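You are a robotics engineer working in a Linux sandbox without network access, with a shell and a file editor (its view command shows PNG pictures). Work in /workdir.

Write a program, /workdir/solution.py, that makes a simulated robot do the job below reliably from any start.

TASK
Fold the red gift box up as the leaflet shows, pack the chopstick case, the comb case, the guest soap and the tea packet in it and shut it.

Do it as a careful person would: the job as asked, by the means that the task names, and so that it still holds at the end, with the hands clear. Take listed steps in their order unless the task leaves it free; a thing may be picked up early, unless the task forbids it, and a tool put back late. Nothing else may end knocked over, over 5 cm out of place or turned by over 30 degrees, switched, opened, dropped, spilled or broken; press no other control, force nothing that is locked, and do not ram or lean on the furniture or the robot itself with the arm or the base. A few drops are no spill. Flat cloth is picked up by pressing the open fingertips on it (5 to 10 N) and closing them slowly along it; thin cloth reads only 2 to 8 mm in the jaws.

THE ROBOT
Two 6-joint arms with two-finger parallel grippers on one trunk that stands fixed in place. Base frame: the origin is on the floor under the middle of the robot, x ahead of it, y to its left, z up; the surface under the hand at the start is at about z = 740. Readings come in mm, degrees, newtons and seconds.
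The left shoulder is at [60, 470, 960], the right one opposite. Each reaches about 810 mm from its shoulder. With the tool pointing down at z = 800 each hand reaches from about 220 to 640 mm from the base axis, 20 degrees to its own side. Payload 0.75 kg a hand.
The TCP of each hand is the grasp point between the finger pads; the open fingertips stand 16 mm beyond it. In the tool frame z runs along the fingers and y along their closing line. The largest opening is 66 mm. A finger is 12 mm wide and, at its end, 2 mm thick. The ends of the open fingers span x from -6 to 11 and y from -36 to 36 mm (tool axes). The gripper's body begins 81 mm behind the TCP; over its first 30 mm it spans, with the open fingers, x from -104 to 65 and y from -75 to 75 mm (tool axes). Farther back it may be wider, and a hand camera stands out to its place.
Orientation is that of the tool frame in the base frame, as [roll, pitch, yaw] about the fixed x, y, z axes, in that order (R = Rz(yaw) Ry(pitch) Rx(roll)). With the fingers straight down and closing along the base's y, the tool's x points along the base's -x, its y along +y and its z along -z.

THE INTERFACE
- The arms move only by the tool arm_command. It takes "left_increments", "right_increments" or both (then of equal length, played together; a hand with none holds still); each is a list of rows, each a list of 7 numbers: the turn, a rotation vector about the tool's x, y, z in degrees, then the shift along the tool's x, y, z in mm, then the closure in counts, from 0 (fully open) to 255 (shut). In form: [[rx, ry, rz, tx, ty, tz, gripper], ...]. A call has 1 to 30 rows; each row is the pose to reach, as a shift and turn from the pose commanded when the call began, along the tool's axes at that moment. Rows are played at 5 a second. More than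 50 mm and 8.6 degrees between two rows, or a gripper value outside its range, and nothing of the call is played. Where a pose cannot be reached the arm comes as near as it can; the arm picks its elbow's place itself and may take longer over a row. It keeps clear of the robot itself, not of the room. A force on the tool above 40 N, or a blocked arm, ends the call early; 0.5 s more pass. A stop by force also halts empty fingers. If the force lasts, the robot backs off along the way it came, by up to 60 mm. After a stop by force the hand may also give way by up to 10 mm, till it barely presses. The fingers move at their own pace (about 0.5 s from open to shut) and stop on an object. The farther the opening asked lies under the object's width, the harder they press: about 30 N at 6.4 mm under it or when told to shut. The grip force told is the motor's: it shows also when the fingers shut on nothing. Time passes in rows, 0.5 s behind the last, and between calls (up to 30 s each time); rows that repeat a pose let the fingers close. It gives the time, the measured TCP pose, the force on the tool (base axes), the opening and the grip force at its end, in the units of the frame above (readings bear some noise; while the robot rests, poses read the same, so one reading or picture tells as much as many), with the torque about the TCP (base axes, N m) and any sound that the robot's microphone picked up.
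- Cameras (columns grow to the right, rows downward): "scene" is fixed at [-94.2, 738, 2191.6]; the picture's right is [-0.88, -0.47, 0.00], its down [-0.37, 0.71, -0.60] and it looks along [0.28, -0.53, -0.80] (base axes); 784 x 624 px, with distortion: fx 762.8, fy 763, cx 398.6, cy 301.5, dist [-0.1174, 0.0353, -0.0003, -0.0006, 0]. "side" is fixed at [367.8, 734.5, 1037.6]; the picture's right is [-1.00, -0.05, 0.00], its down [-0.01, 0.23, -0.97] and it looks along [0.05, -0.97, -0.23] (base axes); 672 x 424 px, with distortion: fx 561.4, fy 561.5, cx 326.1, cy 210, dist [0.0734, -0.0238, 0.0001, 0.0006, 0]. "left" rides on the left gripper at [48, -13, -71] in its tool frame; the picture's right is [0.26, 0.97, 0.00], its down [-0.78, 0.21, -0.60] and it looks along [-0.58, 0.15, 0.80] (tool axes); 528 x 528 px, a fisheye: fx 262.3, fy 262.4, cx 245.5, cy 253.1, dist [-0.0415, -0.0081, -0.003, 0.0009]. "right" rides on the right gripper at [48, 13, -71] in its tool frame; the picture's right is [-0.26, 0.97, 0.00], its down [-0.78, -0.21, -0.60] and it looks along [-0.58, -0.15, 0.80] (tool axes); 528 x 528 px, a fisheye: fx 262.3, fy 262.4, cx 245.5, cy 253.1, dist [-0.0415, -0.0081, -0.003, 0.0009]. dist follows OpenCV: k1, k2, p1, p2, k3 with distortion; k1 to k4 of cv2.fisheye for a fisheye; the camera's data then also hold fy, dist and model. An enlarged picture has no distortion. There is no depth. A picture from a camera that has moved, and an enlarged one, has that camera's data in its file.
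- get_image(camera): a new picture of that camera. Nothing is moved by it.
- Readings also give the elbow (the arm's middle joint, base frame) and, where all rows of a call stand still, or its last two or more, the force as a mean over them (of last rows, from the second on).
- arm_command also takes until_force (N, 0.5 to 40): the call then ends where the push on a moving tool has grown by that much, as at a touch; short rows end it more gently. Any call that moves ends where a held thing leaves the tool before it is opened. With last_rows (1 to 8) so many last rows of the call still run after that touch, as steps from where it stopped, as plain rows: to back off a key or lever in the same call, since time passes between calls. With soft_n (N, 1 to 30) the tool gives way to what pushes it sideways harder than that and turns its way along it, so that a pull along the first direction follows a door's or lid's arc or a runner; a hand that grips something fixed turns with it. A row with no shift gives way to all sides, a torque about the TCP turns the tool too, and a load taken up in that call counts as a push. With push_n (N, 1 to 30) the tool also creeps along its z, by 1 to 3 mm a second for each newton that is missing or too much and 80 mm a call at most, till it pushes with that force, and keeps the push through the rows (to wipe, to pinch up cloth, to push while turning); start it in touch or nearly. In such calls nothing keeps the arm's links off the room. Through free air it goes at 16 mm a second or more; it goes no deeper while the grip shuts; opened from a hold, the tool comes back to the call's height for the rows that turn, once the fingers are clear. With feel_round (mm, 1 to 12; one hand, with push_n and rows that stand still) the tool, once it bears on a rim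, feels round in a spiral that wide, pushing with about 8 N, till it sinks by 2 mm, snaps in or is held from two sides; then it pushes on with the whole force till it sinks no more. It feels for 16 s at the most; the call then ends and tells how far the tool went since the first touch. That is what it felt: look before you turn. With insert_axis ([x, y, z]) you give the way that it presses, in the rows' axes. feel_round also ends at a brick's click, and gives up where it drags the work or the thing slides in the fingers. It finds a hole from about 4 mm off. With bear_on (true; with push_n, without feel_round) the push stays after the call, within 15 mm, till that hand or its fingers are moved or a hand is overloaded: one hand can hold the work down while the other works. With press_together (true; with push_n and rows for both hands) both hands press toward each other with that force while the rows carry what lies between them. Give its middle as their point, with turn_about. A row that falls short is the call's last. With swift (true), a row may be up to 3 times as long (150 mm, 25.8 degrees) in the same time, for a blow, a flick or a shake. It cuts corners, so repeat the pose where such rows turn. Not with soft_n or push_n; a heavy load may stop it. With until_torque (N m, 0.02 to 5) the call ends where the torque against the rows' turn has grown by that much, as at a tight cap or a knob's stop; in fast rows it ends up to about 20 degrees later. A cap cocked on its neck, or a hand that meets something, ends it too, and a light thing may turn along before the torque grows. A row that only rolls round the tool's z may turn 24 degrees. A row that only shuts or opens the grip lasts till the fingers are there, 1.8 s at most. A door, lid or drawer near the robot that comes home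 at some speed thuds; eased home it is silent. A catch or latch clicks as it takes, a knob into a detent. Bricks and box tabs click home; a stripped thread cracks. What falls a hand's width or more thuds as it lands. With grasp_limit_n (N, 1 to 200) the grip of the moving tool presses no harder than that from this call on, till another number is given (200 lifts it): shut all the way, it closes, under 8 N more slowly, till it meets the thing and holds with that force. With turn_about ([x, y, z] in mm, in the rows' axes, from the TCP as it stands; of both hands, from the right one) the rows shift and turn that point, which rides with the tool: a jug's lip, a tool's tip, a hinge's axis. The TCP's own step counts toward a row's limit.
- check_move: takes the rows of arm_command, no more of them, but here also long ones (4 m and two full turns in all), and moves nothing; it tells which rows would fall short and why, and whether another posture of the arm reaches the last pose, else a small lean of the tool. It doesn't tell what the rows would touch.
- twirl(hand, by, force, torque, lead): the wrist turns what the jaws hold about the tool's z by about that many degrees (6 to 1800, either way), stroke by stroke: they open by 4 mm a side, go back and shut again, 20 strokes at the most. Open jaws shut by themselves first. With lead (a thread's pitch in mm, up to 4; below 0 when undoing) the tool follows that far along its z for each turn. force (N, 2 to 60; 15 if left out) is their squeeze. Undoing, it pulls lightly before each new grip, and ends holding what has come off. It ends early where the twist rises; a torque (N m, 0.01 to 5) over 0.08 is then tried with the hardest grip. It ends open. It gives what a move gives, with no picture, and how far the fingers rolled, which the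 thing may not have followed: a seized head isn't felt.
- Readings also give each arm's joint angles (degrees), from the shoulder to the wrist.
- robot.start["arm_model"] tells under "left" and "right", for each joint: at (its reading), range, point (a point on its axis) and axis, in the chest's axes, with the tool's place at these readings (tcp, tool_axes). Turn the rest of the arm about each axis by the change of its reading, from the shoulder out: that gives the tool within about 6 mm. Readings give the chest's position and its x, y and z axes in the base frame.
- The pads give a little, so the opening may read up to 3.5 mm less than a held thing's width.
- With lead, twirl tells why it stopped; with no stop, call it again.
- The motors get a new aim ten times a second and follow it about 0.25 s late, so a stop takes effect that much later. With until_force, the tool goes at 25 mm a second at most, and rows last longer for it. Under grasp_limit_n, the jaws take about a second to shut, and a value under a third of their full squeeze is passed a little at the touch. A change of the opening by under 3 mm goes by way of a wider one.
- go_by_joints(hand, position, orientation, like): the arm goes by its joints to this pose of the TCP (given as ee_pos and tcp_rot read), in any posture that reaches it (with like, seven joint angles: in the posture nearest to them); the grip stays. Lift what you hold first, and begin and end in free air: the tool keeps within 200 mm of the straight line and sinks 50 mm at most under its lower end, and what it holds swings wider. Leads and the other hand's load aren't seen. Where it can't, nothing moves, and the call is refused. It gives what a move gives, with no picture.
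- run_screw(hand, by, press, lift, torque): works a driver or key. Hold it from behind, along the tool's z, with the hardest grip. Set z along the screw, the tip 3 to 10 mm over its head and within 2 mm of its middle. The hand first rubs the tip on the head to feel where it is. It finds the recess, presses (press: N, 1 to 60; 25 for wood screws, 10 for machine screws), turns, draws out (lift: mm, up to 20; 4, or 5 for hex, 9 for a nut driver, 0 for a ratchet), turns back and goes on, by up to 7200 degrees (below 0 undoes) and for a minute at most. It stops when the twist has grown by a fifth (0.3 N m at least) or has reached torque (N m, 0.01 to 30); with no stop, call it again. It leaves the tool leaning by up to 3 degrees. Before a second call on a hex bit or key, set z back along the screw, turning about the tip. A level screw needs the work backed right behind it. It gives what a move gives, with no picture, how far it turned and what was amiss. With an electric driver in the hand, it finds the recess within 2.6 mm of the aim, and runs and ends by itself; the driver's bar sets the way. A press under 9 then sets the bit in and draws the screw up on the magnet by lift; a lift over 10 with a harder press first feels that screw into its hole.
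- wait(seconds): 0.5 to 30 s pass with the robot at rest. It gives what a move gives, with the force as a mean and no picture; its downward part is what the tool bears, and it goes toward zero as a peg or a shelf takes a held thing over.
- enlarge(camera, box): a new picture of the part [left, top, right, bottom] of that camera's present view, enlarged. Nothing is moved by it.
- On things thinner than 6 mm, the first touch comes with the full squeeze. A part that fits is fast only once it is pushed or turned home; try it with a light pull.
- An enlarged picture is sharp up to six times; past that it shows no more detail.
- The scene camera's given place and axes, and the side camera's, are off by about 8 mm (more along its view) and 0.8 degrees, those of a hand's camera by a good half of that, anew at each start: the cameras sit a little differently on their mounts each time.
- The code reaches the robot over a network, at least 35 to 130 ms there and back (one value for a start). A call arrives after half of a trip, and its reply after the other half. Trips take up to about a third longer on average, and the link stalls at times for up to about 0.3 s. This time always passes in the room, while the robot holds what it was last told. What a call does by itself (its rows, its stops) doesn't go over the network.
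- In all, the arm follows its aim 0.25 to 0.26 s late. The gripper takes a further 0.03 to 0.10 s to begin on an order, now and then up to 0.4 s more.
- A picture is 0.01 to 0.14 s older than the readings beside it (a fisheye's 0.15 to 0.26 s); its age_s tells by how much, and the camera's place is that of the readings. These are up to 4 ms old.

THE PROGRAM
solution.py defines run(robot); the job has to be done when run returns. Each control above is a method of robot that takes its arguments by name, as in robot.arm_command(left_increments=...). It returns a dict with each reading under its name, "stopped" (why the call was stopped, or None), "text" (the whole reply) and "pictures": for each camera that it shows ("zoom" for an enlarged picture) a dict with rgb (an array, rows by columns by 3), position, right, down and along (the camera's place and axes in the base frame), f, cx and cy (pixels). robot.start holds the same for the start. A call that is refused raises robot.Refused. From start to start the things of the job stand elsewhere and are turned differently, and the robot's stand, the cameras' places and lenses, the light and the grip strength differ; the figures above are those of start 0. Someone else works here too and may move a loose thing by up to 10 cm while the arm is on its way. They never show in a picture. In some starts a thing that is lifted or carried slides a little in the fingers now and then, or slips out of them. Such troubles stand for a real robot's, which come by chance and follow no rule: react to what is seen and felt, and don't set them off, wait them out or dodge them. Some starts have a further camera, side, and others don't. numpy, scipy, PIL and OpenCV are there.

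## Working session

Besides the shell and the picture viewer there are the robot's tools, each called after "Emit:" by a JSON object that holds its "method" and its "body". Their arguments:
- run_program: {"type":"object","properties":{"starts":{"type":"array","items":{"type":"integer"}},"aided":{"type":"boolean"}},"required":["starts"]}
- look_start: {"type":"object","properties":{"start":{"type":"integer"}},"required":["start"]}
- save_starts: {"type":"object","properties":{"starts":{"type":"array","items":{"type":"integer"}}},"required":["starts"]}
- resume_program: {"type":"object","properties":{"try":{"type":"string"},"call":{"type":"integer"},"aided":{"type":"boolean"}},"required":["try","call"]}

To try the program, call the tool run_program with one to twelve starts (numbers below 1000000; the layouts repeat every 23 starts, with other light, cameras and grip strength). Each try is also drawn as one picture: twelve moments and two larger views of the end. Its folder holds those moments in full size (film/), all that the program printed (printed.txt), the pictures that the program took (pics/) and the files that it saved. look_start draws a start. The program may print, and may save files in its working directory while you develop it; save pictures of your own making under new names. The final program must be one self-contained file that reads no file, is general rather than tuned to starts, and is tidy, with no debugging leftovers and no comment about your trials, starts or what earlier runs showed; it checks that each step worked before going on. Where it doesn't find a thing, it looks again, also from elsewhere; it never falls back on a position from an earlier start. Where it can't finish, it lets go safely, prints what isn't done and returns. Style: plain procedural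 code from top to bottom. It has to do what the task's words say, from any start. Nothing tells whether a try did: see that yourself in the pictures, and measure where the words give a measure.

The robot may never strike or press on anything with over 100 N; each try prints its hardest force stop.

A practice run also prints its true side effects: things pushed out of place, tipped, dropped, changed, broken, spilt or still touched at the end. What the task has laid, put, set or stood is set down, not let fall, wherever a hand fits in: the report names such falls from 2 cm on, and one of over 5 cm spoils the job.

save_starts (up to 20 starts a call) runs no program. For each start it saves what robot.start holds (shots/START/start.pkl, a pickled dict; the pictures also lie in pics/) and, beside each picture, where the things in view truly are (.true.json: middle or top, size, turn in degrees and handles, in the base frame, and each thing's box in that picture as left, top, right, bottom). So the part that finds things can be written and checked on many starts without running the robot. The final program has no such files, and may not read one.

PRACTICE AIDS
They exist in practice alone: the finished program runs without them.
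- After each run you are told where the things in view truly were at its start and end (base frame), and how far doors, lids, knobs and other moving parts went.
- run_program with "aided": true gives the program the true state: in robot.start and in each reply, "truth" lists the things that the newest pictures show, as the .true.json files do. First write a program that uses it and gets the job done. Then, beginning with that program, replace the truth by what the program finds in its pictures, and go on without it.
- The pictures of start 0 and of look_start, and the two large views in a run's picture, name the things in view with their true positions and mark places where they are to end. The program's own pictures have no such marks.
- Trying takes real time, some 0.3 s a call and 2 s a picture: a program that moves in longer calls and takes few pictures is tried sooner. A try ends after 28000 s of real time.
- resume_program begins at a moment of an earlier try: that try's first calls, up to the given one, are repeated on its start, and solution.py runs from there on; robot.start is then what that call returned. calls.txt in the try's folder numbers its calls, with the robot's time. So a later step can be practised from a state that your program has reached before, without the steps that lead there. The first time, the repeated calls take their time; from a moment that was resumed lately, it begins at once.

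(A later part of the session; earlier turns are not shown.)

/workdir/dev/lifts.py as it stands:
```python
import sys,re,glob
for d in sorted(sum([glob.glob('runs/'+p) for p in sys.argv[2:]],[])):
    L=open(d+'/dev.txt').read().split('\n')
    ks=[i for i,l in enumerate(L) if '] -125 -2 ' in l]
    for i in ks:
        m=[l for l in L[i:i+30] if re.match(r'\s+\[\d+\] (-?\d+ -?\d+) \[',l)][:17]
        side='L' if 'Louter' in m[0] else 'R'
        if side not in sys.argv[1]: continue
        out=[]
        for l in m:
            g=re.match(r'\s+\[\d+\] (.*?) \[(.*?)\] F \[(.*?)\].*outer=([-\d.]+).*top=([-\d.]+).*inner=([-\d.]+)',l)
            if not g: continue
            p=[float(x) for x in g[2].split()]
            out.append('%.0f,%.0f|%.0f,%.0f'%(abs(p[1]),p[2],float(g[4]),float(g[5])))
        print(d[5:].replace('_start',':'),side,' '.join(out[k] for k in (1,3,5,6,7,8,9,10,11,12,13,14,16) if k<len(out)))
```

View /workdir/pics/v.png

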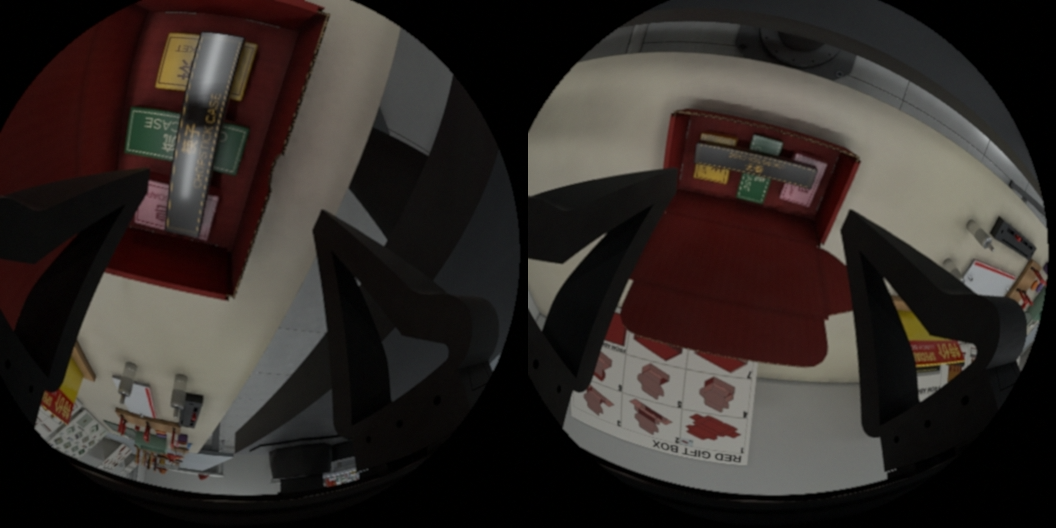

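```bash
cd /workdir; python3 dev/lifts.py L '065*' | cut -c1-250; python3 dev/lifts.py R '065*' | cut -c1-250;  grep -h '\] -2 50' runs/065*/dev.txt | grep -o 'gap.*' | tr '\n' ' '; echo; grep -h -E 'look.*ear' runs/065*/dev.txt | grep -o -E '[LR](back|front)ear [0-9]+/[0-9?]+' | sort | uniq -c | awk '{printf "%s %s x%s; ",$2,$3,$1}'
```

```text
065:81 L 190,1|0,0 192,7|0,1 193,16|0,1 186,21|3,2 184,26|6,4 180,33|9,7 174,38|7,14 165,45|6,27 156,53|5,39 147,56|2,56 151,55|4,58 137,55|4,74 187,40|1,34
065:82 L 188,1|0,-1 192,6|0,1 191,16|0,1 186,21|3,3 183,28|5,6 180,34|9,8 174,39|8,14 165,46|6,27 157,52|4,39 147,57|4,54 151,55|4,57 138,56|6,71 187,38|1,33
065:83 L 188,2|0,-1 192,9|0,1 196,17|0,1 187,21|3,2 184,27|4,5 180,32|7,8 174,39|7,14 164,44|2,30 156,52|3,40 146,57|3,54 152,56|3,56 138,56|4,71 188,40|1,33
065:84 L 185,1|0,-0 194,6|0,1 193,16|0,1 186,22|3,2 183,28|6,5 179,35|9,8 174,40|8,14 164,46|5,28 156,52|4,40 146,57|3,56 151,55|4,58 138,56|5,71 187,38|1,33
065:86 L 185,1|0,-1 193,6|1,1 191,16|1,1 186,22|4,3 182,28|7,5 179,34|10,8 173,40|10,14 164,46|8,28 156,53|8,39 147,57|8,53 152,55|8,54 138,55|8,71 188,39|1,32
065:89 L 186,1|0,-1 191,7|1,1 188,16|1,1 186,21|4,3 182,28|7,6 179,34|10,8 173,39|9,15 163,46|7,31 156,52|7,42 145,56|7,57 149,54|7,58 137,54|7,76 187,37|1,35
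065:90 L 184,0|0,-1 194,8|1,0 187,14|0,0 186,22|4,2 182,28|7,4 179,35|10,6 174,39|10,12 165,44|6,25 156,52|5,39 148,56|4,52 151,56|5,56 138,56|6,69 186,40|1,32
065:92 L 188,1|0,-1 192,8|0,1 191,16|0,1 186,22|4,2 183,28|6,5 179,34|9,8 174,39|9,13 166,45|6,26 157,51|5,39 147,58|5,52 150,56|6,56 138,57|6,70 188,39|1,32
065:93 L 189,2|0,-1 193,10|1,1 192,16|1,1 187,21|3,2 184,27|5,5 180,34|9,8 175,40|11,12 167,45|7,25 158,52|5,38 151,56|4,51 152,56|5,56 138,57|8,70 188,40|1,32
065:94 L 184,-0|0,-1 192,8|0,1 188,14|0,0 181,24|0,0 178,30|0,0 176,35|0,0 168,41|0,0 160,47|0,0 153,52|0,0 146,55|0,0 150,56|0,0 136,55|0,0 187,38|0,0
065:94 L 184,-1|0,-0 192,7|0,1 188,16|0,1 186,22|4,2 183,27|5,6 179,35|9,8 173,41|9,15 165,46|6,29 156,52|5,42 148,56|3,56 150,57|5,60 138,56|6,74 186,40|1,34
065:95 L 185,-0|0,-1 193,8|0,1 188,14|0,1 187,20|3,3 184,27|5,6 180,33|8,8 174,39|8,14 165,45|5,29 157,51|4,41 148,57|4,53 152,55|4,57 138,55|5,72 188,39|1,33
065:97 L 189,1|0,-1 192,7|1,1 194,16|1,1 187,20|3,2 184,26|5,5 181,33|8,8 175,39|8,14 165,45|5,28 156,51|4,41 145,59|5,55 150,55|5,57 138,57|6,71 187,38|1,33
065:81 R 186,2|0,1 191,9|0,1 190,17|0,1 188,19|2,2 185,26|4,6 181,32|6,10 173,39|5,19 164,44|2,32 156,51|2,44 146,58|4,57 150,55|4,59 136,55|5,75 186,39|1,35
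065:82 R 185,2|0,0 193,9|0,1 188,16|0,1 187,22|3,3 184,27|4,6 180,34|7,10 174,38|5,17 164,44|3,30 155,50|2,43 147,58|4,54 152,55|4,56 139,55|4,71 187,38|1,33
065:83 R 189,1|0,0 192,7|0,1 189,16|0,1 188,20|3,2 185,24|4,5 182,30|6,9 174,38|4,18 165,43|2,32 156,50|1,45 148,54|1,58 152,54|3,59 138,55|5,73 187,37|1,34
065:84 R 185,2|0,1 192,9|0,1 188,16|0,1 187,21|3,2 183,26|4,6 180,33|7,9 175,38|8,14 164,44|4,29 156,51|4,40 149,56|4,51 151,56|3,56 138,56|6,69 187,39|1,32
065:86 R 185,2|0,1 193,7|0,1 188,17|1,1 186,21|4,2 182,28|7,6 179,32|9,8 174,38|10,14 165,44|7,26 157,52|8,37 146,58|8,51 152,56|8,51 138,54|7,69 188,39|1,31
065:89 R 184,2|0,1 194,9|0,1 187,16|0,1 185,20|3,2 182,27|6,5 179,33|8,8 173,39|8,14 163,46|6,29 156,51|5,41 146,56|4,56 152,55|5,57 139,54|7,70 187,40|1,32
065:90 R 185,2|0,1 193,7|0,1 188,16|0,1 186,21|3,2 183,26|5,6 180,33|6,10 174,39|8,14 164,44|3,30 155,50|3,43 147,56|5,53 151,55|4,56 138,55|5,70 187,38|1,32
065:92 R 184,2|0,0 192,8|0,1 188,16|0,1 186,21|3,2 183,26|5,5 180,33|7,9 174,38|7,14 164,45|4,28 156,50|2,40 146,56|3,54 151,56|5,55 138,55|6,69 187,38|1,32
065:93 R 186,2|0,0 192,7|1,0 189,16|1,0 187,20|3,2 184,25|5,4 181,31|7,8 175,38|7,15 164,44|3,31 155,50|2,44 148,56|4,54 151,55|6,55 139,56|7,70 186,38|1,32
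065:94 R 185,2|0,1 192,8|0,1 188,16|0,1 187,21|3,3 184,26|4,6 180,31|6,10 175,38|6,15 166,42|3,29 156,51|3,42 147,57|3,55 152,55|4,56 139,54|4,71 187,38|1,33
065:95 R 185,1|0,0 193,7|1,1 189,16|1,1 188,20|2,2 184,26|4,6 180,34|7,10 174,39|7,16 165,45|4,30 155,51|3,43 148,56|3,56 152,55|2,60 137,56|3,75 187,38|1,35
065:97 R 185,2|0,1 192,8|0,1 188,16|0,1 187,20|2,3 184,27|4,6 180,33|7,9 174,38|6,16 165,44|4,31 156,50|3,45 147,56|3,57 152,55|4,59 138,55|5,74 187,38|1,34
gap 49.4 gap 49.7 gap 49.6 gap 50.4 gap 49.1 gap 50.6 gap 50.7 gap 50.1 gap 49.9 gap 50.3 gap 50.5 gap 50.5 gap 50.0 gap 50.6 gap 49.5 gap 49.6 gap 50.3 gap 59.3 gap 50.5 gap 49.8 gap 50.3 gap 50.4 gap 49.7 gap 50.1 gap 50.6 gap 50.4 
Lbackear 82/90 x3; Lbackear 83/90 x7; Lbackear 85/87 x1; Lbackear 90/86 x1; Lbackear 90/87 x1; Lbackear 90/88 x5; Lbackear 90/89 x1; Lbackear 90/90 x2; Lbackear 95/90 x1; Lfrontear 82/90 x6; Lfrontear 83/90 x2; Lfrontear 85/86 x2; Lfrontear 85/88 x1; Lfrontear 90/86 x1; Lfrontear 90/87 x3; Lfrontear 90/88 x4; Lfrontear 90/89 x1; Rbackear 80/82 x1; Rbackear 80/90 x8; Rbackear 80/? x1; Rbackear 81/90 x8; Rbackear 83/90 x4; Rbackear 85/85 x1; Rbackear 85/86 x1; Rbackear 85/87 x2; Rbackear 85/88 x1; Rbackear 85/? x3; Rbackear 90/88 x1; Rbackear 90/90 x1; Rfrontear 85/86 x1; Rfrontear 85/87 x2; Rfrontear 85/88 x2; Rfrontear 85/89 x1; Rfrontear 85/? x1; Rfrontear 90/88 x1; Rfrontear 90/89 x1; Rfrontear 90/90 x1; Rfrontear 90/? x2; 
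```

```bash
cd /workdir && wc -l src/*.py && cat src/j_lid.py
```

```text
  111 src/a_kin.py
  250 src/b_arm.py
  114 src/c_model.py
  268 src/d_cam.py
  146 src/e_calib.py
  104 src/f_things.py
   99 src/g_air.py
   60 src/g_hold.py
  266 src/h_fold.py
  187 src/i_pack.py
  152 src/j_lid.py
  230 src/m_main.py
 1987 total


# ---------------------------------------------------------------- the lid

def lid_slope():
    return 180 - BOX['back'] - BOX['lid']


def on_lid(slope, r, v, off):
    """The point r along the lid, which rises at that slope from its hinge, off its outer face."""
    hinge = on_wall(1, BOX['back'], 57, v, 0)
    return hinge + way(-r * cosd(slope) + off * sind(slope), 0, r * sind(slope) + off * cosd(slope))


def on_tuck(slope, bend, d, v, off):
    """The point d along the tuck flap, which is bent by that much, off its outer face."""
    a = slope - bend
    return on_lid(slope, 109, v, 0) + way(-d * cosd(a) + off * sind(a), 0, d * sind(a) + off * cosd(a))


def hold_wall(hand):
    """Pinch a finished side wall and keep it down on the table."""
    R = lean(0, 0, 180)
    travel(hand, at(-28, 98 * SIDE[hand], 90), R, counts(30))
    move(hand, [(at(-28, 98 * SIDE[hand], 30), R)], 80)
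    set_grip(hand, SHUT)
    push(hand, -14 * Z)


def leave_wall(hand):
    ARM[hand]['aim'] = read_joints(hand)
    play({hand: [ARM[hand]['aim']] * 3}, {hand: counts(24)}, {hand: np.zeros(3)})
    move(hand, [(aim(hand)[0] * vec(1, 1, 0) + (TABLE + 110) * Z, None)], 80)
    move(hand, [(at(-40, 170 * SIDE[hand], 140), None)])


def bend_tuck(hand):
    """Pinch the tuck flap from the side and roll the wrist to crease it."""
    s, slope = SIDE[hand], lid_slope()

    def pinch(bend, v=72):
        return on_tuck(slope, bend, 30, s * v, 0), rot(way(0, -1), bend + 90 - slope) @ lean(90 * s, 90, 90 * s)

    p, R = pinch(BOX['tuck'], 150)
    travel(hand, p + 40 * Z, R, counts(50))
    move(hand, [pinch(BOX['tuck'], 110), pinch(BOX['tuck'])], 80)
    set_grip(hand, SHUT)
    path = [pinch(bend) for bend in (25, 50, 75, 100, 112) if bend > BOX['tuck']]
    blend('tuck', 112)  #dev
    move(hand, path, 60)
    rep('tuck over', hand, 'tuck', 'lid', 'back')  #dev
    blend('tuck', 52)  #dev
    move(hand, [pinch(80), pinch(52)], 60)
    blend()  #dev
    BOX['tuck'] = 52
    set_grip(hand, counts(24))
    move(hand, [pinch(52, 115), (pinch(52, 170)[0] + 40 * Z, None)])


def fold_wing(hand):
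    """Push the wing far round with the shut fingertips, so that it keeps a right angle."""
    s, name = SIDE[hand], hand + ' wing'

    def pose(angle, off):
        azimuth = np.interp(angle, (0, 40, 80, 155), (74, 80, 90, 104))
        return on_panel(name, 113 + 54, s * (92.7 + 39), -off, angle), lean(s * azimuth, 62, -90 * s)

    p, R = pose(BOX[name], 16)
    travel(hand, p + way(0, 35 * s, 50), R, SHUT)
    move(hand, [(p, R)], 80)
    path = [pose(angle, 4) for angle in (10, 25, 45, 65, 85, 105, 125, 140, 150) if angle > BOX[name]]
    STATE['watch'] = name, 'lid', 'back'  #dev
    BOX[name] = 88
    follow(hand, path, 50)
    rest(10)
    follow(hand, [pose(135, 10), pose(110, 10), pose(80, 12)], 80)
    withdraw(hand, 60)
    rep('out', hand, name, 'lid', 'back')  #dev


def steer(slope, bend, d, gap):
    """The left hand astride the lid's corner: one fingertip d along the tuck flap, the other just over the lid."""
    over = np.interp(slope, (18, 50), (2.5, 9))
    over = np.interp(slope, (18, 50), (2.5, STATE.setdefault('over', 7 if int(STATE['robot'].n) % 2 else 11)))  #dev
    forward = np.degrees(np.arcsin((d * sind(bend) - 4 * cosd(bend) + over) / gap)) - slope
    R = rot(way(0, -1), forward) @ lean(90, np.interp(slope, (35, 85), (12, 52)), -90)
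    corner = 5 * abs(R[:, 0] @ way(sind(slope - bend), 0, cosd(slope - bend)))
    return on_tuck(slope, bend, d, 8, 1.5 + corner) + gap / 2 * way(cosd(forward), 0, sind(forward)), R


def back_the_box():
    """Set the right fingertips behind the back wall, so that the box cannot slide away."""
    wrist = unit(way(0.47, -0.6, 0.66))
    across = unit(np.cross(way(1, 0), wrist))
    R = np.stack([np.cross(across, -wrist), across, -wrist], 1)
    if R[:, 0] @ way(1, 0) > 0:
        R = R @ rot(Z, 180)
    p = on_wall(1, BOX['back'], 32, -5, 6)
    travel('right', p + way(40, -130, 50), R, counts(40))
    move('right', [(p + way(18, -30, 15), R)])
    move('right', [(p, R)], 25)


def lead_lid_in():
    """Bring the lid down with the tuck flap bent under it, till that is behind the front wall."""
    start = lid_slope()

    def go(slope, bend, d, gap):
        slope = min(slope, start)
        BOX.update(lid=180 - BOX['back'] - slope, tuck=bend)
        mark('steer %d' % slope)  #dev
        force = (bend > 50) * way(1.2 * cosd(slope), 0, -3.5)
        move('left', [steer(slope, bend, d, gap)], 30, counts(gap), force, True)
        rep('steer %d %d' % (slope, bend), 'left', 'lid', 'tuck', 'left wing', 'right wing', 'back', 'front')  #dev

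    p, R = steer(start, 46, 38, 66)
    travel('left', p + way(10, 130, 30), R, OPEN)
    move('left', [(p + way(12, 30, 14), R), (p + way(8, 0, 8), R)])
    for step in ((start, 46, 38, 66), (82, 58, 38, 66), (74, 74, 37, 62), (66, 88, 36, 58), (60, 98, 35, 54)):
        go(*step)
    back_the_box()
    rep('backed','right')  #dev
    for step in ((50, 105, 34, 50), (40, 107, 33, 50), (30, 107, 33, 50), (18, 105, 32, 50)):
        go(*step)
        sabotage('lid %d' % step[0])  #dev
    dump('entered'); print('over', STATE['over'])  #dev


def shut_lid():
    """Lead the lid in, unless it is in already, and press it home with one fingertip."""
    def on_top(slope, forward, gap):
        p = on_lid(slope, 68, 8, 2) - gap / 2 * way(cosd(forward), 0, sind(forward))
        return p, rot(way(0, -1), forward) @ lean(90, 12, -90)

    if lid_slope() > 22:
        lead_lid_in()
    else:
        back_the_box()
        p, R = on_top(20, 13, 58)
        travel('left', p + 40 * Z, R, counts(58))
    for slope, forward, gap in ((13, 13, 58), (7, 2, 66), (-1, -6, 66)):
        BOX.update(lid=180 - BOX['back'] - slope, tuck=85)
        mark('press')  #dev
        move('left', [on_top(slope, forward, gap)], 20, counts(gap), -5 * Z, True)
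        rep('press %d' % slope, 'left', 'lid', 'tuck', 'left wing', 'right wing', 'back', 'front')  #dev
    rest(20)
    dump('pressed')  #dev
    move('left', [(aim('left')[0] + 60 * Z, None)], 30, push=0 * Z)
    move('left', [(aim('left')[0] + way(0, 30, 80), None)])
    withdraw('right', 60)
    look('right', 'back', 'lid')
    rest(20)
```

```bash
cd /workdir && cat src/h_fold.py
```

```text
# ---------------------------------------------------------------- folding the tray

def flap_pose(hand, x, z, tilt, gap, spin=0, u=-8):
    """The hand leaned outward, its outer fingertip x inside the side's crease and z over the table."""
    s = SIDE[hand]
    return at(u, s * (100.5 - x), z) + gap / 2 * way(0, -s * cosd(tilt), sind(tilt)), lean(90 * s, tilt, spin)


def trace(hand, steps, speed, spin=0, u=-8, force=None):
    """Lead the outer fingertip through the steps (x, z, tilt, gap), with a force (inward, downward)."""
    for x, z, tilt, gap in steps:
        move(hand, [flap_pose(hand, x, z, tilt, gap, spin, u)], speed, counts(gap),
             None if force is None else way(0, -SIDE[hand] * force[0], -force[1]), gradual=True)
        repf('%d %d' % (x, z), hand)  #dev


def round_knee(angle, radius, tilt, gap):
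    """The step that has the fingertip on the inner wall while that swings about the slightly raised outer wall's end."""
    return -56.5 - radius * cosd(angle) - sind(angle), 9 + radius * sind(angle) - 1.5 * cosd(angle), tilt, gap


def shape_flap(hand, outer, top, inner):
    BOX.update({hand + ' outer': outer, hand + ' top': top, hand + ' inner': inner})


def lift_flap(hand):
    """Stroke the side flap's edge off the table, hook under it and bend the inner wall up, so that it stays raised."""
    travel(hand, *flap_pose(hand, -140, 50, 3, 66), OPEN)
    for tilt, reach, force in ((3, -115.3, (8, 4)), (28, -113.3, (4, 2))):
        level = 1.3 * (tilt > 3)
        move(hand, [flap_pose(hand, -127, 8 + level, tilt, 66, 0, -2)])
        trace(hand, [(-125, level - 2, tilt, 66)], 30, u=-2)
        trace(hand, [(reach, level - 1.5, tilt, 66)], 15, force=force)
        if tilt == 3:
            trace(hand, [(reach, 6, tilt, 66)], 15, force=(8, 0))
            trace(hand, [(-126, 6, tilt, 66)], 30, force=(0, 0))
    for step, force in (((-113, 8, 24, 66), 3), ((-112, 18, 16, 66), 3), ((-109, 29, 8, 66), 2), ((-102, 39, 0, 66), 1),
                        ((-93, 47, -4, 66), 0), ((-82, 54, -6, 60), 0), ((-70, 58, -4, 50), 0)):
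        shape_flap(hand, 8, step[1], 0)  #dev
        trace(hand, [step], 30, force=(force, 0))
    trace(hand, [round_knee(75, 47, 4, 40), round_knee(95, 44, 8, 36)], 30)
    shape_flap(hand, 2, 32, 10)
    trace(hand, [round_knee(60, 44, 8, 50), (-120, 34, 8, 66), (-125, 70, 8, 66)], 60)


def hook_flap(hand, spin):
    """Get a fingertip behind the raised inner wall and push that up."""
    travel(hand, *flap_pose(hand, -126, 70, 10, 66, spin), OPEN)
    trace(hand, [(-124, 10, 10, 66), (-112, 13, 10, 66), (-102, 26, 10, 66)], 60, spin)
    shape_flap(hand, 2, 75, 10)
    trace(hand, [round_knee(50, 44, 10, 56), round_knee(70, 44, 10, 44)], 45, spin)


def crease_walls():
    """Pin the front and then the back wall and tip the blank by its right inner wall, so that each keeps a slope."""
    hook_flap('right', 0)
    trace('right', [round_knee(90, 40, 2, 24), (-63.5, 21, 0, 10)], 40, u=0)
    p0, R0 = at(0, -160, 21), lean(-90, 0, 0)
    for name, end, before, most, pin in (('front', -1, 20, 50, (-102, 25, lean(84, 30, -90))),
                                         ('back', 1, 29, 74, (104, 70, lean(92, 33, 5)))):
        mark('crease ' + name)  #dev
        R1, crease = rot(way(0, -end), before) @ R0, at(56 * end, 0, CARD / 2)

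        def tip_through(first, last):
            turns = [rot(way(0, end), angle) for angle in np.linspace(first, last, 6)[1:]]
            move('right', [(crease + Q @ (p0 - crease), Q @ R1) for Q in turns], 50)
            rep('tip %d' % last, 'right', name, 'right outer', 'right top', 'right inner')  #dev

        set_grip('right', counts(10))
        move('right', [(p0, R1)], 60)
        set_grip('right', SHUT)
        let_go('left')
        press({'left': pin}, 14)
        free = 0.535 * (most - 8.5)
        tip_through(0, most)
        rest(2)
        tip_through(most, free)
        let_go('left', height=30)
        move('left', [(aim('left')[0] + way(0, 130, 90), None)])
        tip_through(free, 0)
        BOX[name] = free
        if end < 0:
            press({'left': (0, 60, lean(92, 30, -30))}, 14)
    press({'left': (0, 158, lean(88, 40, -90))}, 22, OPEN)
    set_grip('right', counts(30))
    move('right', [(p0 + way(-15, -25, 30), None), (p0 + way(-30, -30, 75), None)], 60)
    shape_flap('right', 2, 32, 10)


def raise_back_wall():
    """Take the lid's side between the open jaws and swing it far over, so that the back wall stays upright."""
    def fork(angle, off=-12, skew=25, dip=2, r=112):
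        return on_wall(1, angle, r, -84, off), rot(way(0, -1), angle) @ lean(skew - 90, 90 - dip, skew + 180)

    p, R = fork(BOX['back'], -13, np.interp(BOX['back'], (35, 62), (15, 25)), 7)
    travel('right', p + way(0, -70, 40), R, OPEN)
    move('right', [(p + way(0, -70, 0), R)])
    move('right', [(p, R)], 60)
    set_grip('right', 160)
    steps = ((45, -12, 20), (62,), (80,), (98,), (115, -12, 28, 0), (135, -12, 30, -5, 118), (151, -12, 32, -12, 122))
    move('right', [fork(*step) for step in steps if step[0] > BOX['back']], 60)
    rep('over', 'right', 'back', 'lid')  #dev
    rest(30)
    move('right', [fork(130, skew=30, dip=-3), fork(105, dip=0), fork(82, 0)], 60)
    BOX['back'] = 84
    withdraw('right', 85, grip=80)


def raise_front_wall():
    """Hook one finger under the front wall's edge and fold it far over, so that it stays upright."""
    def hook(angle, depth, gap):
        R = lean(180, 16, 90)
        p = on_wall(-1, angle, 56.6, -30, 0.75) + depth * R[:, 2] if angle < 70 \
            else on_wall(-1, angle, 56.6 - depth, -30, 0.75)
        return p + gap / 2 * way(cosd(16), 0, sind(16)), R

    p, R = hook(BOX['front'], 18, 66)
    travel('right', p + way(-5, 0) - 60 * R[:, 2], R, OPEN)
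    move('right', [(p + way(-5, 0), R)], 50)
    move('right', [(p, R)], 20)
    move('right', [hook(angle, depth, 66) for angle, depth in ((30, 16), (45, 13), (70, 10), (90, 10))
                   if angle > BOX['front']], 40)
    set_grip('right', 60)
    move('right', [hook(angle, 10, 50) for angle in (110, 130, 150)], 40)
    rep('over', 'right', 'front')  #dev
    rest(30)
    move('right', [hook(angle, 10, 50) for angle in (125, 100, 72)], 60)
    BOX['front'] = 85
    move('right', [(aim('right')[0] + 60 * Z, None)])


def hold_inside():
    """Press on the floor with the right hand, whose flank then keeps the front wall from tipping in."""
    R = lean(-90, 0, 180)
    travel('right', at(-25, -70, 90), R, 60)
    move('right', [(at(-25, -70, 30), R)])
    press({'right': (-34, -70, R)}, 20, 60)


def free_front_wall():
    """Press on the floor farther in, so that the front wall can stand quite upright."""
    let_go('right', height=12)
    press({'right': (-22, -70, lean(-90, 0, 180))}, 20, 60)


def fold_ear(hand, wall):
    """Push the ear far round with the shut fingertips, so that it keeps a right angle."""
    s, end, name = SIDE[hand], 1 if wall == 'back' else -1, '%s %s ear' % (hand, wall)
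    mark(name)  #dev
    angles = (0, 15, 40, 80, 110, 135, 150)
    # for each angle: the fingertips' distance from the crease and height on the ear, and the hand's azimuth, tilt and spin
    if name == 'right back ear':
        postures = ((41, 35, 76, 50, 0), (41, 35, 80, 50, -4), (42, 35, 89, 48, -10), (40, 35, 94, 43, -4),
                    (35, 36, 98, 43, 3), (32, 36, 101, 45, 5), (31, 36, 103, 46, 6))
    elif wall == 'back':
        postures = ((41, 25, 76, 52, 0), (41, 24, 80, 52, -4), (42, 23, 88, 51, -12), (40, 19, 91, 49, -8),
                    (35, 17, 96, 50, 0), (32, 17, 100, 51, 5), (31, 17, 102, 51, 6))
    else:
        postures = ((40, 20, 165, 24, 0), (40, 20, 160, 22, -5), (40, 18, 145, 19, -40), (40, 16, 120, 18, -100),
                    (40, 14, 90, 21, -150), (40, 14, 75, 24, -170), (40, 14, 65, 24, -175))

    def pose(angle, off):
        radius, height, azimuth, tilt, spin = (np.interp(angle, angles, column) for column in zip(*postures))
        return on_panel(name, end * (56 + height), s * (98.5 + radius), -off, angle), lean(s * azimuth, tilt, s * spin)

    p, R = pose(BOX[name], 14)
    travel(hand, p + way(0, 25 * s, 55), R, SHUT)
    move(hand, [(p, R)], 80)
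    path = [pose(angle, 6) for angle in angles[:-1] if angle > BOX[name] + 10] + [pose(150, 5)]
    blend(name, 150)  #dev
    move(hand, path, 50)
    blend()  #dev
    rep('over', hand, name, wall)  #dev
    rest(10)
    BOX[name] = 88
    move(hand, [pose(angle, 9) for angle in (135, 110, 80)], 80)
    move(hand, [(aim(hand)[0] + way(0, 15 * s) - 70 * aim(hand)[1][:, 2], None)])
    rep('out', hand, name, wall)  #dev


def right_the_wall(wall):
    """Push a wall, which has given way while its ear was folded, upright again with the left fingertips."""
    start = min(BOX[wall] - 6, 68)
    if wall == 'back':
        R = lean(90, 50, 0)
        travel('left', on_wall(1, start, 120, 175, 17), R, SHUT)
        move('left', [(on_wall(1, start, 120, 124, 17), R)])
        move('left', [(on_wall(1, angle, 120, 124, 17), R) for angle in (80, 91, 78)], 50)
        move('left', [(on_wall(1, 78, 120, 175, 14), R)])
    else:
        R = lean(160, 22, -30)
        travel('left', on_wall(-1, start, 45, 82, 10) + 60 * Z, R, SHUT)
        move('left', [(on_wall(-1, start, 45, 82, 10), R)])
        move('left', [(on_wall(-1, angle, 45, 82, off), R) for angle, off in ((80, 6), (90, 5), (72, 8))], 50)
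        move('left', [(aim('left')[0] + 70 * Z, R)])
    BOX[wall] = 84


def bend_knee(hand):
    """Bend both creases of the wall's top well, and lift the outer wall so that a finger fits under it."""
    def clamp(outer, inner, r=38):
        return flap_pose(hand, -58 * cosd(outer) - r * cosd(inner), 58 * sind(outer) + r * sind(inner) + 2,
                         90 - inner, 0, 180)

    hook_flap(hand, 180)
    trace(hand, [round_knee(90, 42, 12, 40), round_knee(112, 42, 16, 40), (-31, 34, 25, 32), (-27, 26, 28, 24)], 45, 180)
    rest(3)
    trace(hand, [(-34, 38, 22, 32), round_knee(92, 34, 4, 20)], 50, 180)
    move(hand, [clamp(3, 88)], 30, SHUT, gradual=True)
    repf('shut', hand)  #dev
    move(hand, [clamp(15, 92), clamp(30, 98), clamp(52, 100), clamp(22, 98)], 40)
    set_grip(hand, OPEN)
    shape_flap(hand, 18, 67, 10)
    dump('knee', hand)  #dev


def behind_outer(angle):
    """The step that has the fingertip behind the outer wall at that angle."""
    radius = np.interp(angle, (50, 78), (47, 51.5))
    return -radius * cosd(angle) - sind(angle), radius * sind(angle) - cosd(angle), 27, 66


def straddle(hand):
    """Bring the open jaws down over a side wall that stands half up."""
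    outer = BOX[hand + ' outer']
    p, R = flap_pose(hand, -57.2 * cosd(outer) - 4, max(5, 57.2 * sind(outer) - 13), 16, 66, 180)
    travel(hand, p - 70 * R[:, 2], R, OPEN)
    move(hand, [(p, R)], 40)


def roll_side(hand):
    """Stand the outer wall up with one finger and roll the inner wall down with the other, till its tabs click."""
    mark('under')  #dev
    start = BOX[hand + ' outer']
    if start < 28:
        trace(hand, [(-70, 7, 20, 66), (-54, 7, 22, 66)], 50, 180)
    for angle in (35, 50, 65, 78, 89):
        if angle > min(start, 88):
            shape_flap(hand, angle, 72, 10); mark('outer')  #dev
            trace(hand, [behind_outer(angle)], 40, 180)
    shape_flap(hand, 90, 90, 90)
    mark('roll')  #dev
    STATE['clicks'] = 0
    trace(hand, [(-2, 50, 27, 50), (-1, 38, 24, 50), (-1, 27, 15, 42), (-1, 17, 5, 30), (-1, 10, 0, 24)], 20, 180)
    for gap in (5, 3.5, 5.5, 0):
        for z, force in ((19, 0), (10, 12)):
            move(hand, [flap_pose(hand, -2, z, 0, 6, 180)], 8, counts(gap), -force * Z, True)
            repf('%s %s clicks %d' % (gap, z, STATE['clicks']), hand)  #dev
        dry_clicks()  #dev
        if STATE['clicks'] >= 2:
            set_grip(hand, SHUT)
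            BOX.update({'%s %s ear' % (hand, wall): 90 for wall in ('front', 'back')})
            return True
        move(hand, [flap_pose(hand, -1, 10, 0, 16, 180)], 20, counts(16), np.zeros(3))
    return False


def carry_box(hand, place):
    """Draw the box over the table by the side wall that the hand holds."""
    p, R = aim(hand)
    spot, Q = in_box(p), rot(Z, place[2] - BOX['yaw'])
    BOX.update(zip(BOX, place))
    move(hand, [(at(*spot), Q @ R)], 60)
    push(hand, -16 * Z)
```

```bash
cd /workdir && cat src/i_pack.py src/m_main.py
```

```text
# ---------------------------------------------------------------- picking and placing

# name: u and v in the box, the height it rests at, the directions that the hand may give it, how far off its middle it is held
PLACES = {'guest soap': (-2, 52, CARD, (180,), 9), 'tea packet': (-2, -52, CARD, (180,), 9),
          'comb case': (1, 0, CARD, (180,), 12), 'chopstick case': (-14, 0, CARD + 18, (90, -90), 0)}
# the grips on whose way the hand has run into something
BLOCKED = []


def nearest_hand(place):
    return 'left' if place[1] > -60 else 'right'


def free_hands():
    """The hands that are not holding the box down."""
    return [hand for hand in SIDE if not ARM[hand]['push'].any()]


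def seek(name):
    """Look for a thing where it was last seen, and then all over the table."""
    spots = [LYING.pop(name)[:2]] if name in LYING else []
    for spot in spots + [box_place()[:2], *vec((360, 200), (540, 130), (360, -400), (540, -400), (540, -200))]:
        hand, pictures = nearest_hand(spot), []
        if hand not in free_hands():
            continue
        for back in (50, 170):
            travel(hand, vec(np.clip(spot[0] - back, 250, 480), spot[1], TABLE + 240), tool(0, 0, 0), OPEN)
            regain(hand)
            rest()
            pictures.append(take(hand))
            place = find_item(name, pictures + [take('scene')], spot)
            if place is not None:
                LYING[name] = place
                STATE['solid'] = STATE['solid'][distance_to(name, place, STATE['solid']) > 12]
                return
    raise Failed('the %s is not to be seen' % name)


def grip_pose(name, place, flip, along, across=0, skew=0):
    """The hand's pose on a thing that lies at a place; the hand may lean along it and across it, and stand askew."""
    spin = place[2] + flip
    R = rot(Z, spin + skew) @ rot(X, across) @ tool(0, along, 0)
    low = 5 + ITEMS[name][1] / 2 * abs(R[2, 1])
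    return vec(*place[:2], TABLE + low) + PLACES[name][4] * vec(cosd(spin), sind(spin), 0), R


def opening(name):
    return min(66, ITEMS[name][1] + 22)


def can_reach(hand, name, p, R, margin):
    """Whether the arm takes that pose well and the hand keeps the margin from all else."""
    return (ease(hand, p, R) > min(0, (margin - 8) / 1.5) and ease(hand, p + 100 * Z, R) > -10
            and room(p, R, opening(name), STATE['solid']) > margin - 6
            and room(p, R, opening(name), np.vstack([loose_things(name), FIXTURES])) > margin
            and all(np.linalg.norm(p - p0) > 30 or np.linalg.norm(turn_vector(R @ R0.T)) > 14 for p0, R0 in BLOCKED))


def hands_by_nearness(name):
    return sorted(free_hands(), key=lambda hand: -SIDE[hand] * LYING[name][1])


def in_tray(name):
    return np.all(np.abs(in_box(np.r_[LYING[name][:2], TABLE])[:2]) < (50, 95))


def packing_plan(name, margins):
    """The hand, its grip on the thing and its way into the box; None if the thing is in or lies too awkwardly."""
    if in_tray(name):
        return None
    u, v, floor, directions, _ = PLACES[name]
    for margin, along, across, hand, flip, direction in itertools.product(
            margins, (0, 8, 16), (0, -8, 8), hands_by_nearness(name), (0, 180), directions):
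        p, R = grip_pose(name, (*at(u, v, 0)[:2], BOX['yaw'] + direction), 0, along, -8 * np.sign(v))
        if ease(hand, p, R) > 0 and can_reach(hand, name, *grip_pose(name, LYING[name], flip, along, across), margin):
            p = p + floor * Z
            return hand, (flip, along, across), [(at(-40, 0.8 * v, 105), R), (p - 65 * R[:, 2], R), (p, R)]
    return None


def shifting_plan(name, busy):
    """The hand, its grip on the thing and its way to a handy place clear of the busy points; None if there is none."""
    taken = np.vstack([busy, patch(TABLE_EDGE, TABLE_EDGE, -600, 400), loose_things(name)[:, :2], STATE['solid'][:, :2]])
    taken = np.unique(np.round(taken / 6), axis=0) * 6
    places = sorted((vec(*place) for place in itertools.product(range(270, 521, 20), range(-540, 341, 15), range(0, 360, 30))),
                    key=lambda place: place[0] + 0.8 * abs(place[1] - LYING[name][1]))
    grips = sorted(itertools.product((0, 180), range(0, 41, 8), (0, -6, 6, -12, 12), (0, -12, 12, -24, 24)),
                   key=lambda grip: grip[1] + 2.5 * abs(grip[2]) + 1.5 * abs(grip[3]))
    for margin in (14, 8, 2):
        ways = ((hand, grip) for grip in grips for hand in hands_by_nearness(name)
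                if can_reach(hand, name, *grip_pose(name, LYING[name], *grip), margin))
        for hand, grip in itertools.islice(ways, 1):
            for place in places:
                (p, R), plain = grip_pose(name, place, 0, grip[1]), grip_pose(name, place, 0, 0)
                if (distance_to(name, place, taken).min() > 16 and ease(hand, *plain) > 8
                        and can_reach(hand, name, p, R, margin) and can_reach(hand, name, *plain, margin)):
                    return hand, grip, [(p + 80 * Z, R), (p + 40 * Z, R), (p, R)]
    return None


def holds(hand, name):
    return -5 < STATE['reply'][hand + '_finger_gap'] - ITEMS[name][1] < 6


def look_down(hand, name):
    """Look at a thing from just above it and note where it lies; gives how far that is from where it was taken to be."""
    before = LYING[name]
    regain(hand)
    rest()
    place = find_item(name, [take(hand)], before, strict=False)
    if place is None:
        seek(name)
        return np.inf
    place[2] = before[2] + (place[2] - before[2] + 90) % 180 - 90
    LYING[name] = place
    return np.abs(place - before).max()


def pick_up(hand, name, p, R):
    move(hand, [(p + 35 * Z, R)], grip=counts(opening(name)))
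    move(hand, [(p, R)], 40)
    set_grip(hand, SHUT, grasp_limit_n=20)
    rep('took', hand)  #dev
    if not holds(hand, name):
        raise Stopped('the jaws did not close on it')
    STATE['carrying'] = name
    move(hand, [(p + 30 * Z, R)], 40)


def put_down(hand, name, way_in):
    """Set the carried thing down at the end of the way in, and come back out."""
    travel(hand, *way_in[0])
    p, R = way_in[-1]
    move(hand, way_in[1:-1] + [(p - 15 * R[:, 2], R)], 80)
    if not holds(hand, name):
        raise Stopped('it slipped out of the jaws')
    move(hand, [(p - 4 * Z, R)], 20)
    rep('down', hand)  #dev
    STATE['carrying'] = None
    set_grip(hand, counts(ITEMS[name][1] + 6), grasp_limit_n=200)
    spin = np.degrees(np.arctan2(-R[0, 1], R[1, 1]))
    LYING[name] = vec(*p[:2], spin) - PLACES[name][4] * vec(cosd(spin), sind(spin), 0)
    move(hand, way_in[-2::-1], 100)
    set_grip(hand, OPEN)


def transfer(name, make_plan):
    """Move a thing as planned, starting over where it has been moved or has slipped; False if there is no plan."""
    for _ in range(7):
        planned = make_plan()
        print('  plan', name, LYING[name], planned and (planned[:2], planned[2][-1][0]))  #dev
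        mark(name)  #dev
        if planned is None:
            return False
        hand, grip, way_in = planned
        p, R = grip_pose(name, LYING[name], *grip)
        travel(hand, p + 100 * Z, R, OPEN)
        if look_down(hand, name) > 12:
            continue
        p, R = grip_pose(name, LYING[name], *grip)
        try:
            pick_up(hand, name, p, R)
            put_down(hand, name, way_in)
        except Failed as trouble:
            print('trouble with the %s: %s' % (name, trouble))
            if STATE['carrying'] and holds(hand, name):
                withdraw(hand, 30, 60)
                put_down(hand, name, [(p + 40 * Z, R), (p, R)])
            elif not STATE['carrying'] and 'force' in str(trouble):
                BLOCKED.append((p, R))
            get_clear(hand)
            seek(name)
            continue
        if look_down(hand, name) < 40:
            return True
    raise Failed('the %s does not stay in the hand' % name)


def patch(x0, x1, y0, y1):
    return np.mgrid[x0:x1 + 1:10, y0:y1 + 1:10].reshape(2, -1).T


def shift(name, busy):
    """Lay a thing in a handy place clear of the busy points; False if there is no way to."""
    return transfer(name, lambda: shifting_plan(name, busy))


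# ---------------------------------------------------------------- the job

# where the box stands for the walls and the left side, for the right side, and for packing and the lid
FIRST_PLACE, SECOND_PLACE, LAST_PLACE = vec(372, -92, 0), vec(420, 40, 0), vec(345, -25, 0)
WALLS = ('front', 'back')


def take_bearings():
    PARK['left'] = left_parks()[0]
    for hand in SIDE:
        jump(hand, PARK[hand], tool(0, 0, 0))
    pictures = calibrate_all()
    calibrated(pictures)  #dev
    for name in ITEMS:
        place = find_item(name, [pictures[k] for k in (0, 9, 10, 11, 20, 21, 22)])
        if place is not None:
            LYING[name] = place
    survey(pictures)
    for name in ITEMS:
        if name not in LYING:
            seek(name)


def clear_the_way(margin=12):
    """Lay aside what lies on the blank or where the box and the hands will move, as far as a free hand can."""
    swept = [card_points({**BOX, **dict(zip(BOX, place))})[:, :2] for place in slide_path(FIRST_PLACE)]
    busy = np.vstack([*swept, patch(350, 480, 110, 170), patch(345, 395, -355, -305), patch(450, 460, -390, -320),
                      patch(250, 260, -285, -265)])
    roomy = np.vstack([busy, patch(250, 350, 60, 120), patch(480, 620, 60, 170)])
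    for name in reversed(ITEMS):
        if name in LYING and nearest_hand(LYING[name]) in free_hands():
            for points in (roomy, busy)[margin < 12:]:
                if distance_to(name, LYING[name], points).min() > margin or shift(name, points):
                    break


def attempt(what, action, *hands):
    """Run an action and give its result; if the robot stops it, get the hands clear."""
    try:
        return action()
    except Stopped as stop:
        print('stopped while trying to %s: %s' % (what, stop))
        for hand in hands:
            get_clear(hand)
        return None


def achieve(what, hand, action, loose, done, tries=3):
    """Do something to the box and look; repeat that till the look shows it done."""
    for _ in range(tries):
        clear_the_way(2)
        attempt(what, action, hand)
        look(hand, *loose)
        if done():
            return
        print('NOT DONE', what)  #dev
    raise Failed('could not ' + what)


def place_blank():
    for slack in (1, 1, 1, 1.4, 2):
        look('right')
        if np.all(np.abs(box_place() - FIRST_PLACE) < slack * vec(4, 7, 2.5)):
            return
        clear_the_way(2)
        attempt('slide the blank', lambda: slide_box(FIRST_PLACE), *SIDE)
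    raise Failed('the blank does not slide into place')


def raise_right_flap():
    press({'left': (0, 10, tool(90, 35, 10))}, 18)
    look('right')
    achieve('raise the right flap', 'right', lambda: lift_flap('right'), ['right top'], lambda: BOX['right top'] > 18, 4)


def crease():
    achieve('crease the front and back wall', 'right', crease_walls, (*WALLS, 'right top'),
            lambda: BOX['front'] > 13 and BOX['back'] > 20)


def raise_back():
    achieve('raise the back wall', 'right', raise_back_wall, WALLS, lambda: BOX['back'] > 72)


def raise_front():
    achieve('raise the front wall', 'right', raise_front_wall, WALLS, lambda: BOX['front'] > 72)


def fold_an_ear(hand, wall):
    name = '%s %s ear' % (hand, wall)
    achieve('fold the ' + name, hand, lambda: fold_ear(hand, wall), (*WALLS, name), lambda: BOX[name] > 78)


def fold_left_ears():
    hold_inside()
    let_go('left', height=70)
    look('left', *WALLS)
    for wall in ('back', 'front'):
        fold_an_ear('left', wall)
        if wall == 'front':
            free_front_wall()
        achieve('stand the %s wall upright' % wall, 'left', lambda: right_the_wall(wall), WALLS, lambda: BOX[wall] > 79)


def raise_left_flap():
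    achieve('raise the left flap', 'left', lambda: lift_flap('left'), ['left top'], lambda: BOX['left top'] > 18, 4)


def lock_side(hand):
    """Roll a side wall in over the ears till it clicks; the hand is left holding it."""
    def roll():
        if BOX[hand + ' outer'] < 10:
            bend_knee(hand)
        else:
            straddle(hand)
        return roll_side(hand)

    for _ in range(3):
        clear_the_way(2)
        if attempt('lock the %s side' % hand, roll, hand):
            return
        print('NOT DONE lock', hand)  #dev
        set_grip(hand, OPEN)
        withdraw(hand, 60, 60)
        shape_flap(hand, min(BOX[hand + ' outer'], 50), 70, 20)
        look(hand, *[hand + part for part in (' outer', ' top', ' inner')])
    raise Failed('the %s side wall does not click home' % hand)


def lock_left_side():
    lock_side('left')


def fold_right_ears():
    let_go('right', height=70)
    look('right', 'back')
    carry_box('left', SECOND_PLACE)
    look('right', 'back')
    for wall in ('back', 'front'):
        fold_an_ear('right', wall)


def lock_right_side():
    lock_side('right')


def bring_near():
    leave_wall('left')
    look('left', 'back')
    carry_box('right', LAST_PLACE)
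    leave_wall('right')
    look('right', 'back')


def pack_things():
    for name in ITEMS:
        transfer(name, lambda: packing_plan(name, (14, 8)))
        if not in_tray(name):
            shift(name, np.vstack([patch(250, 620, -170, 120), patch(440, 620, 120, 170)]))
            transfer(name, lambda: packing_plan(name, (14, 8, 2)))
        if not in_tray(name):
            raise Failed('there is no way to pack the ' + name)
        del LYING[name]
        for hand in SIDE:
            if np.linalg.norm(aim(hand)[0] - vantage_pose(hand)[0]) > 30:
                look(hand, 'back')


def fold_tuck():
    hold_wall('right')
    look('left', 'back')
    achieve('bend the tuck flap', 'left', lambda: bend_tuck('left'), ('back', 'tuck'), lambda: BOX['tuck'] > 38)


def fold_a_wing(hand):
    name = hand + ' wing'
    achieve('fold the ' + name, hand, lambda: fold_wing(hand), ('back', name), lambda: BOX[name] > 76)


def fold_left_wing():
    fold_a_wing('left')


def fold_right_wing():
    hold_wall('left')
    leave_wall('right')
    look('right', 'back')
    fold_a_wing('right')


def close_box():
    leave_wall('left')
    look('left', 'back')
    achieve('shut the lid', 'left', shut_lid, ('back', 'lid'), lambda: lid_slope() < 7)


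JOB = (take_bearings, clear_the_way, place_blank, raise_right_flap, crease, raise_back, raise_front, fold_left_ears,
       raise_left_flap, lock_left_side, fold_right_ears, lock_right_side, bring_near, pack_things, fold_tuck,
       fold_left_wing, fold_right_wing, close_box)


def give_up():
    """Set down what is carried, let go of the box and draw both hands back."""
    for hand in SIDE:
        try:
            if STATE['carrying'] and holds(hand, STATE['carrying']):
                p, R = aim(hand)
                play({hand: plan(hand, [(vec(p[0], p[1], TABLE + 5), R)], 25)}, until_force=15)
        except (Failed, STATE['robot'].Refused) as trouble:
            print('the %s hand went no lower: %s' % (hand, trouble))
        try:
            get_clear(hand)
            park(hand)
        except (Failed, STATE['robot'].Refused) as trouble:
            print('the %s hand is not back in its place: %s' % (hand, trouble))


def run(robot):
    begin(robot)
    for number, step in enumerate(JOB):
        try:
            step()
        except (Failed, robot.Refused) as trouble:
            print('Gave up: %s.' % trouble)
            print('Not done: %s.' % ', '.join(left.__name__.replace('_', ' ') for left in JOB[number:]))
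            give_up()
            return
    print('The box is folded, packed and shut.')
```

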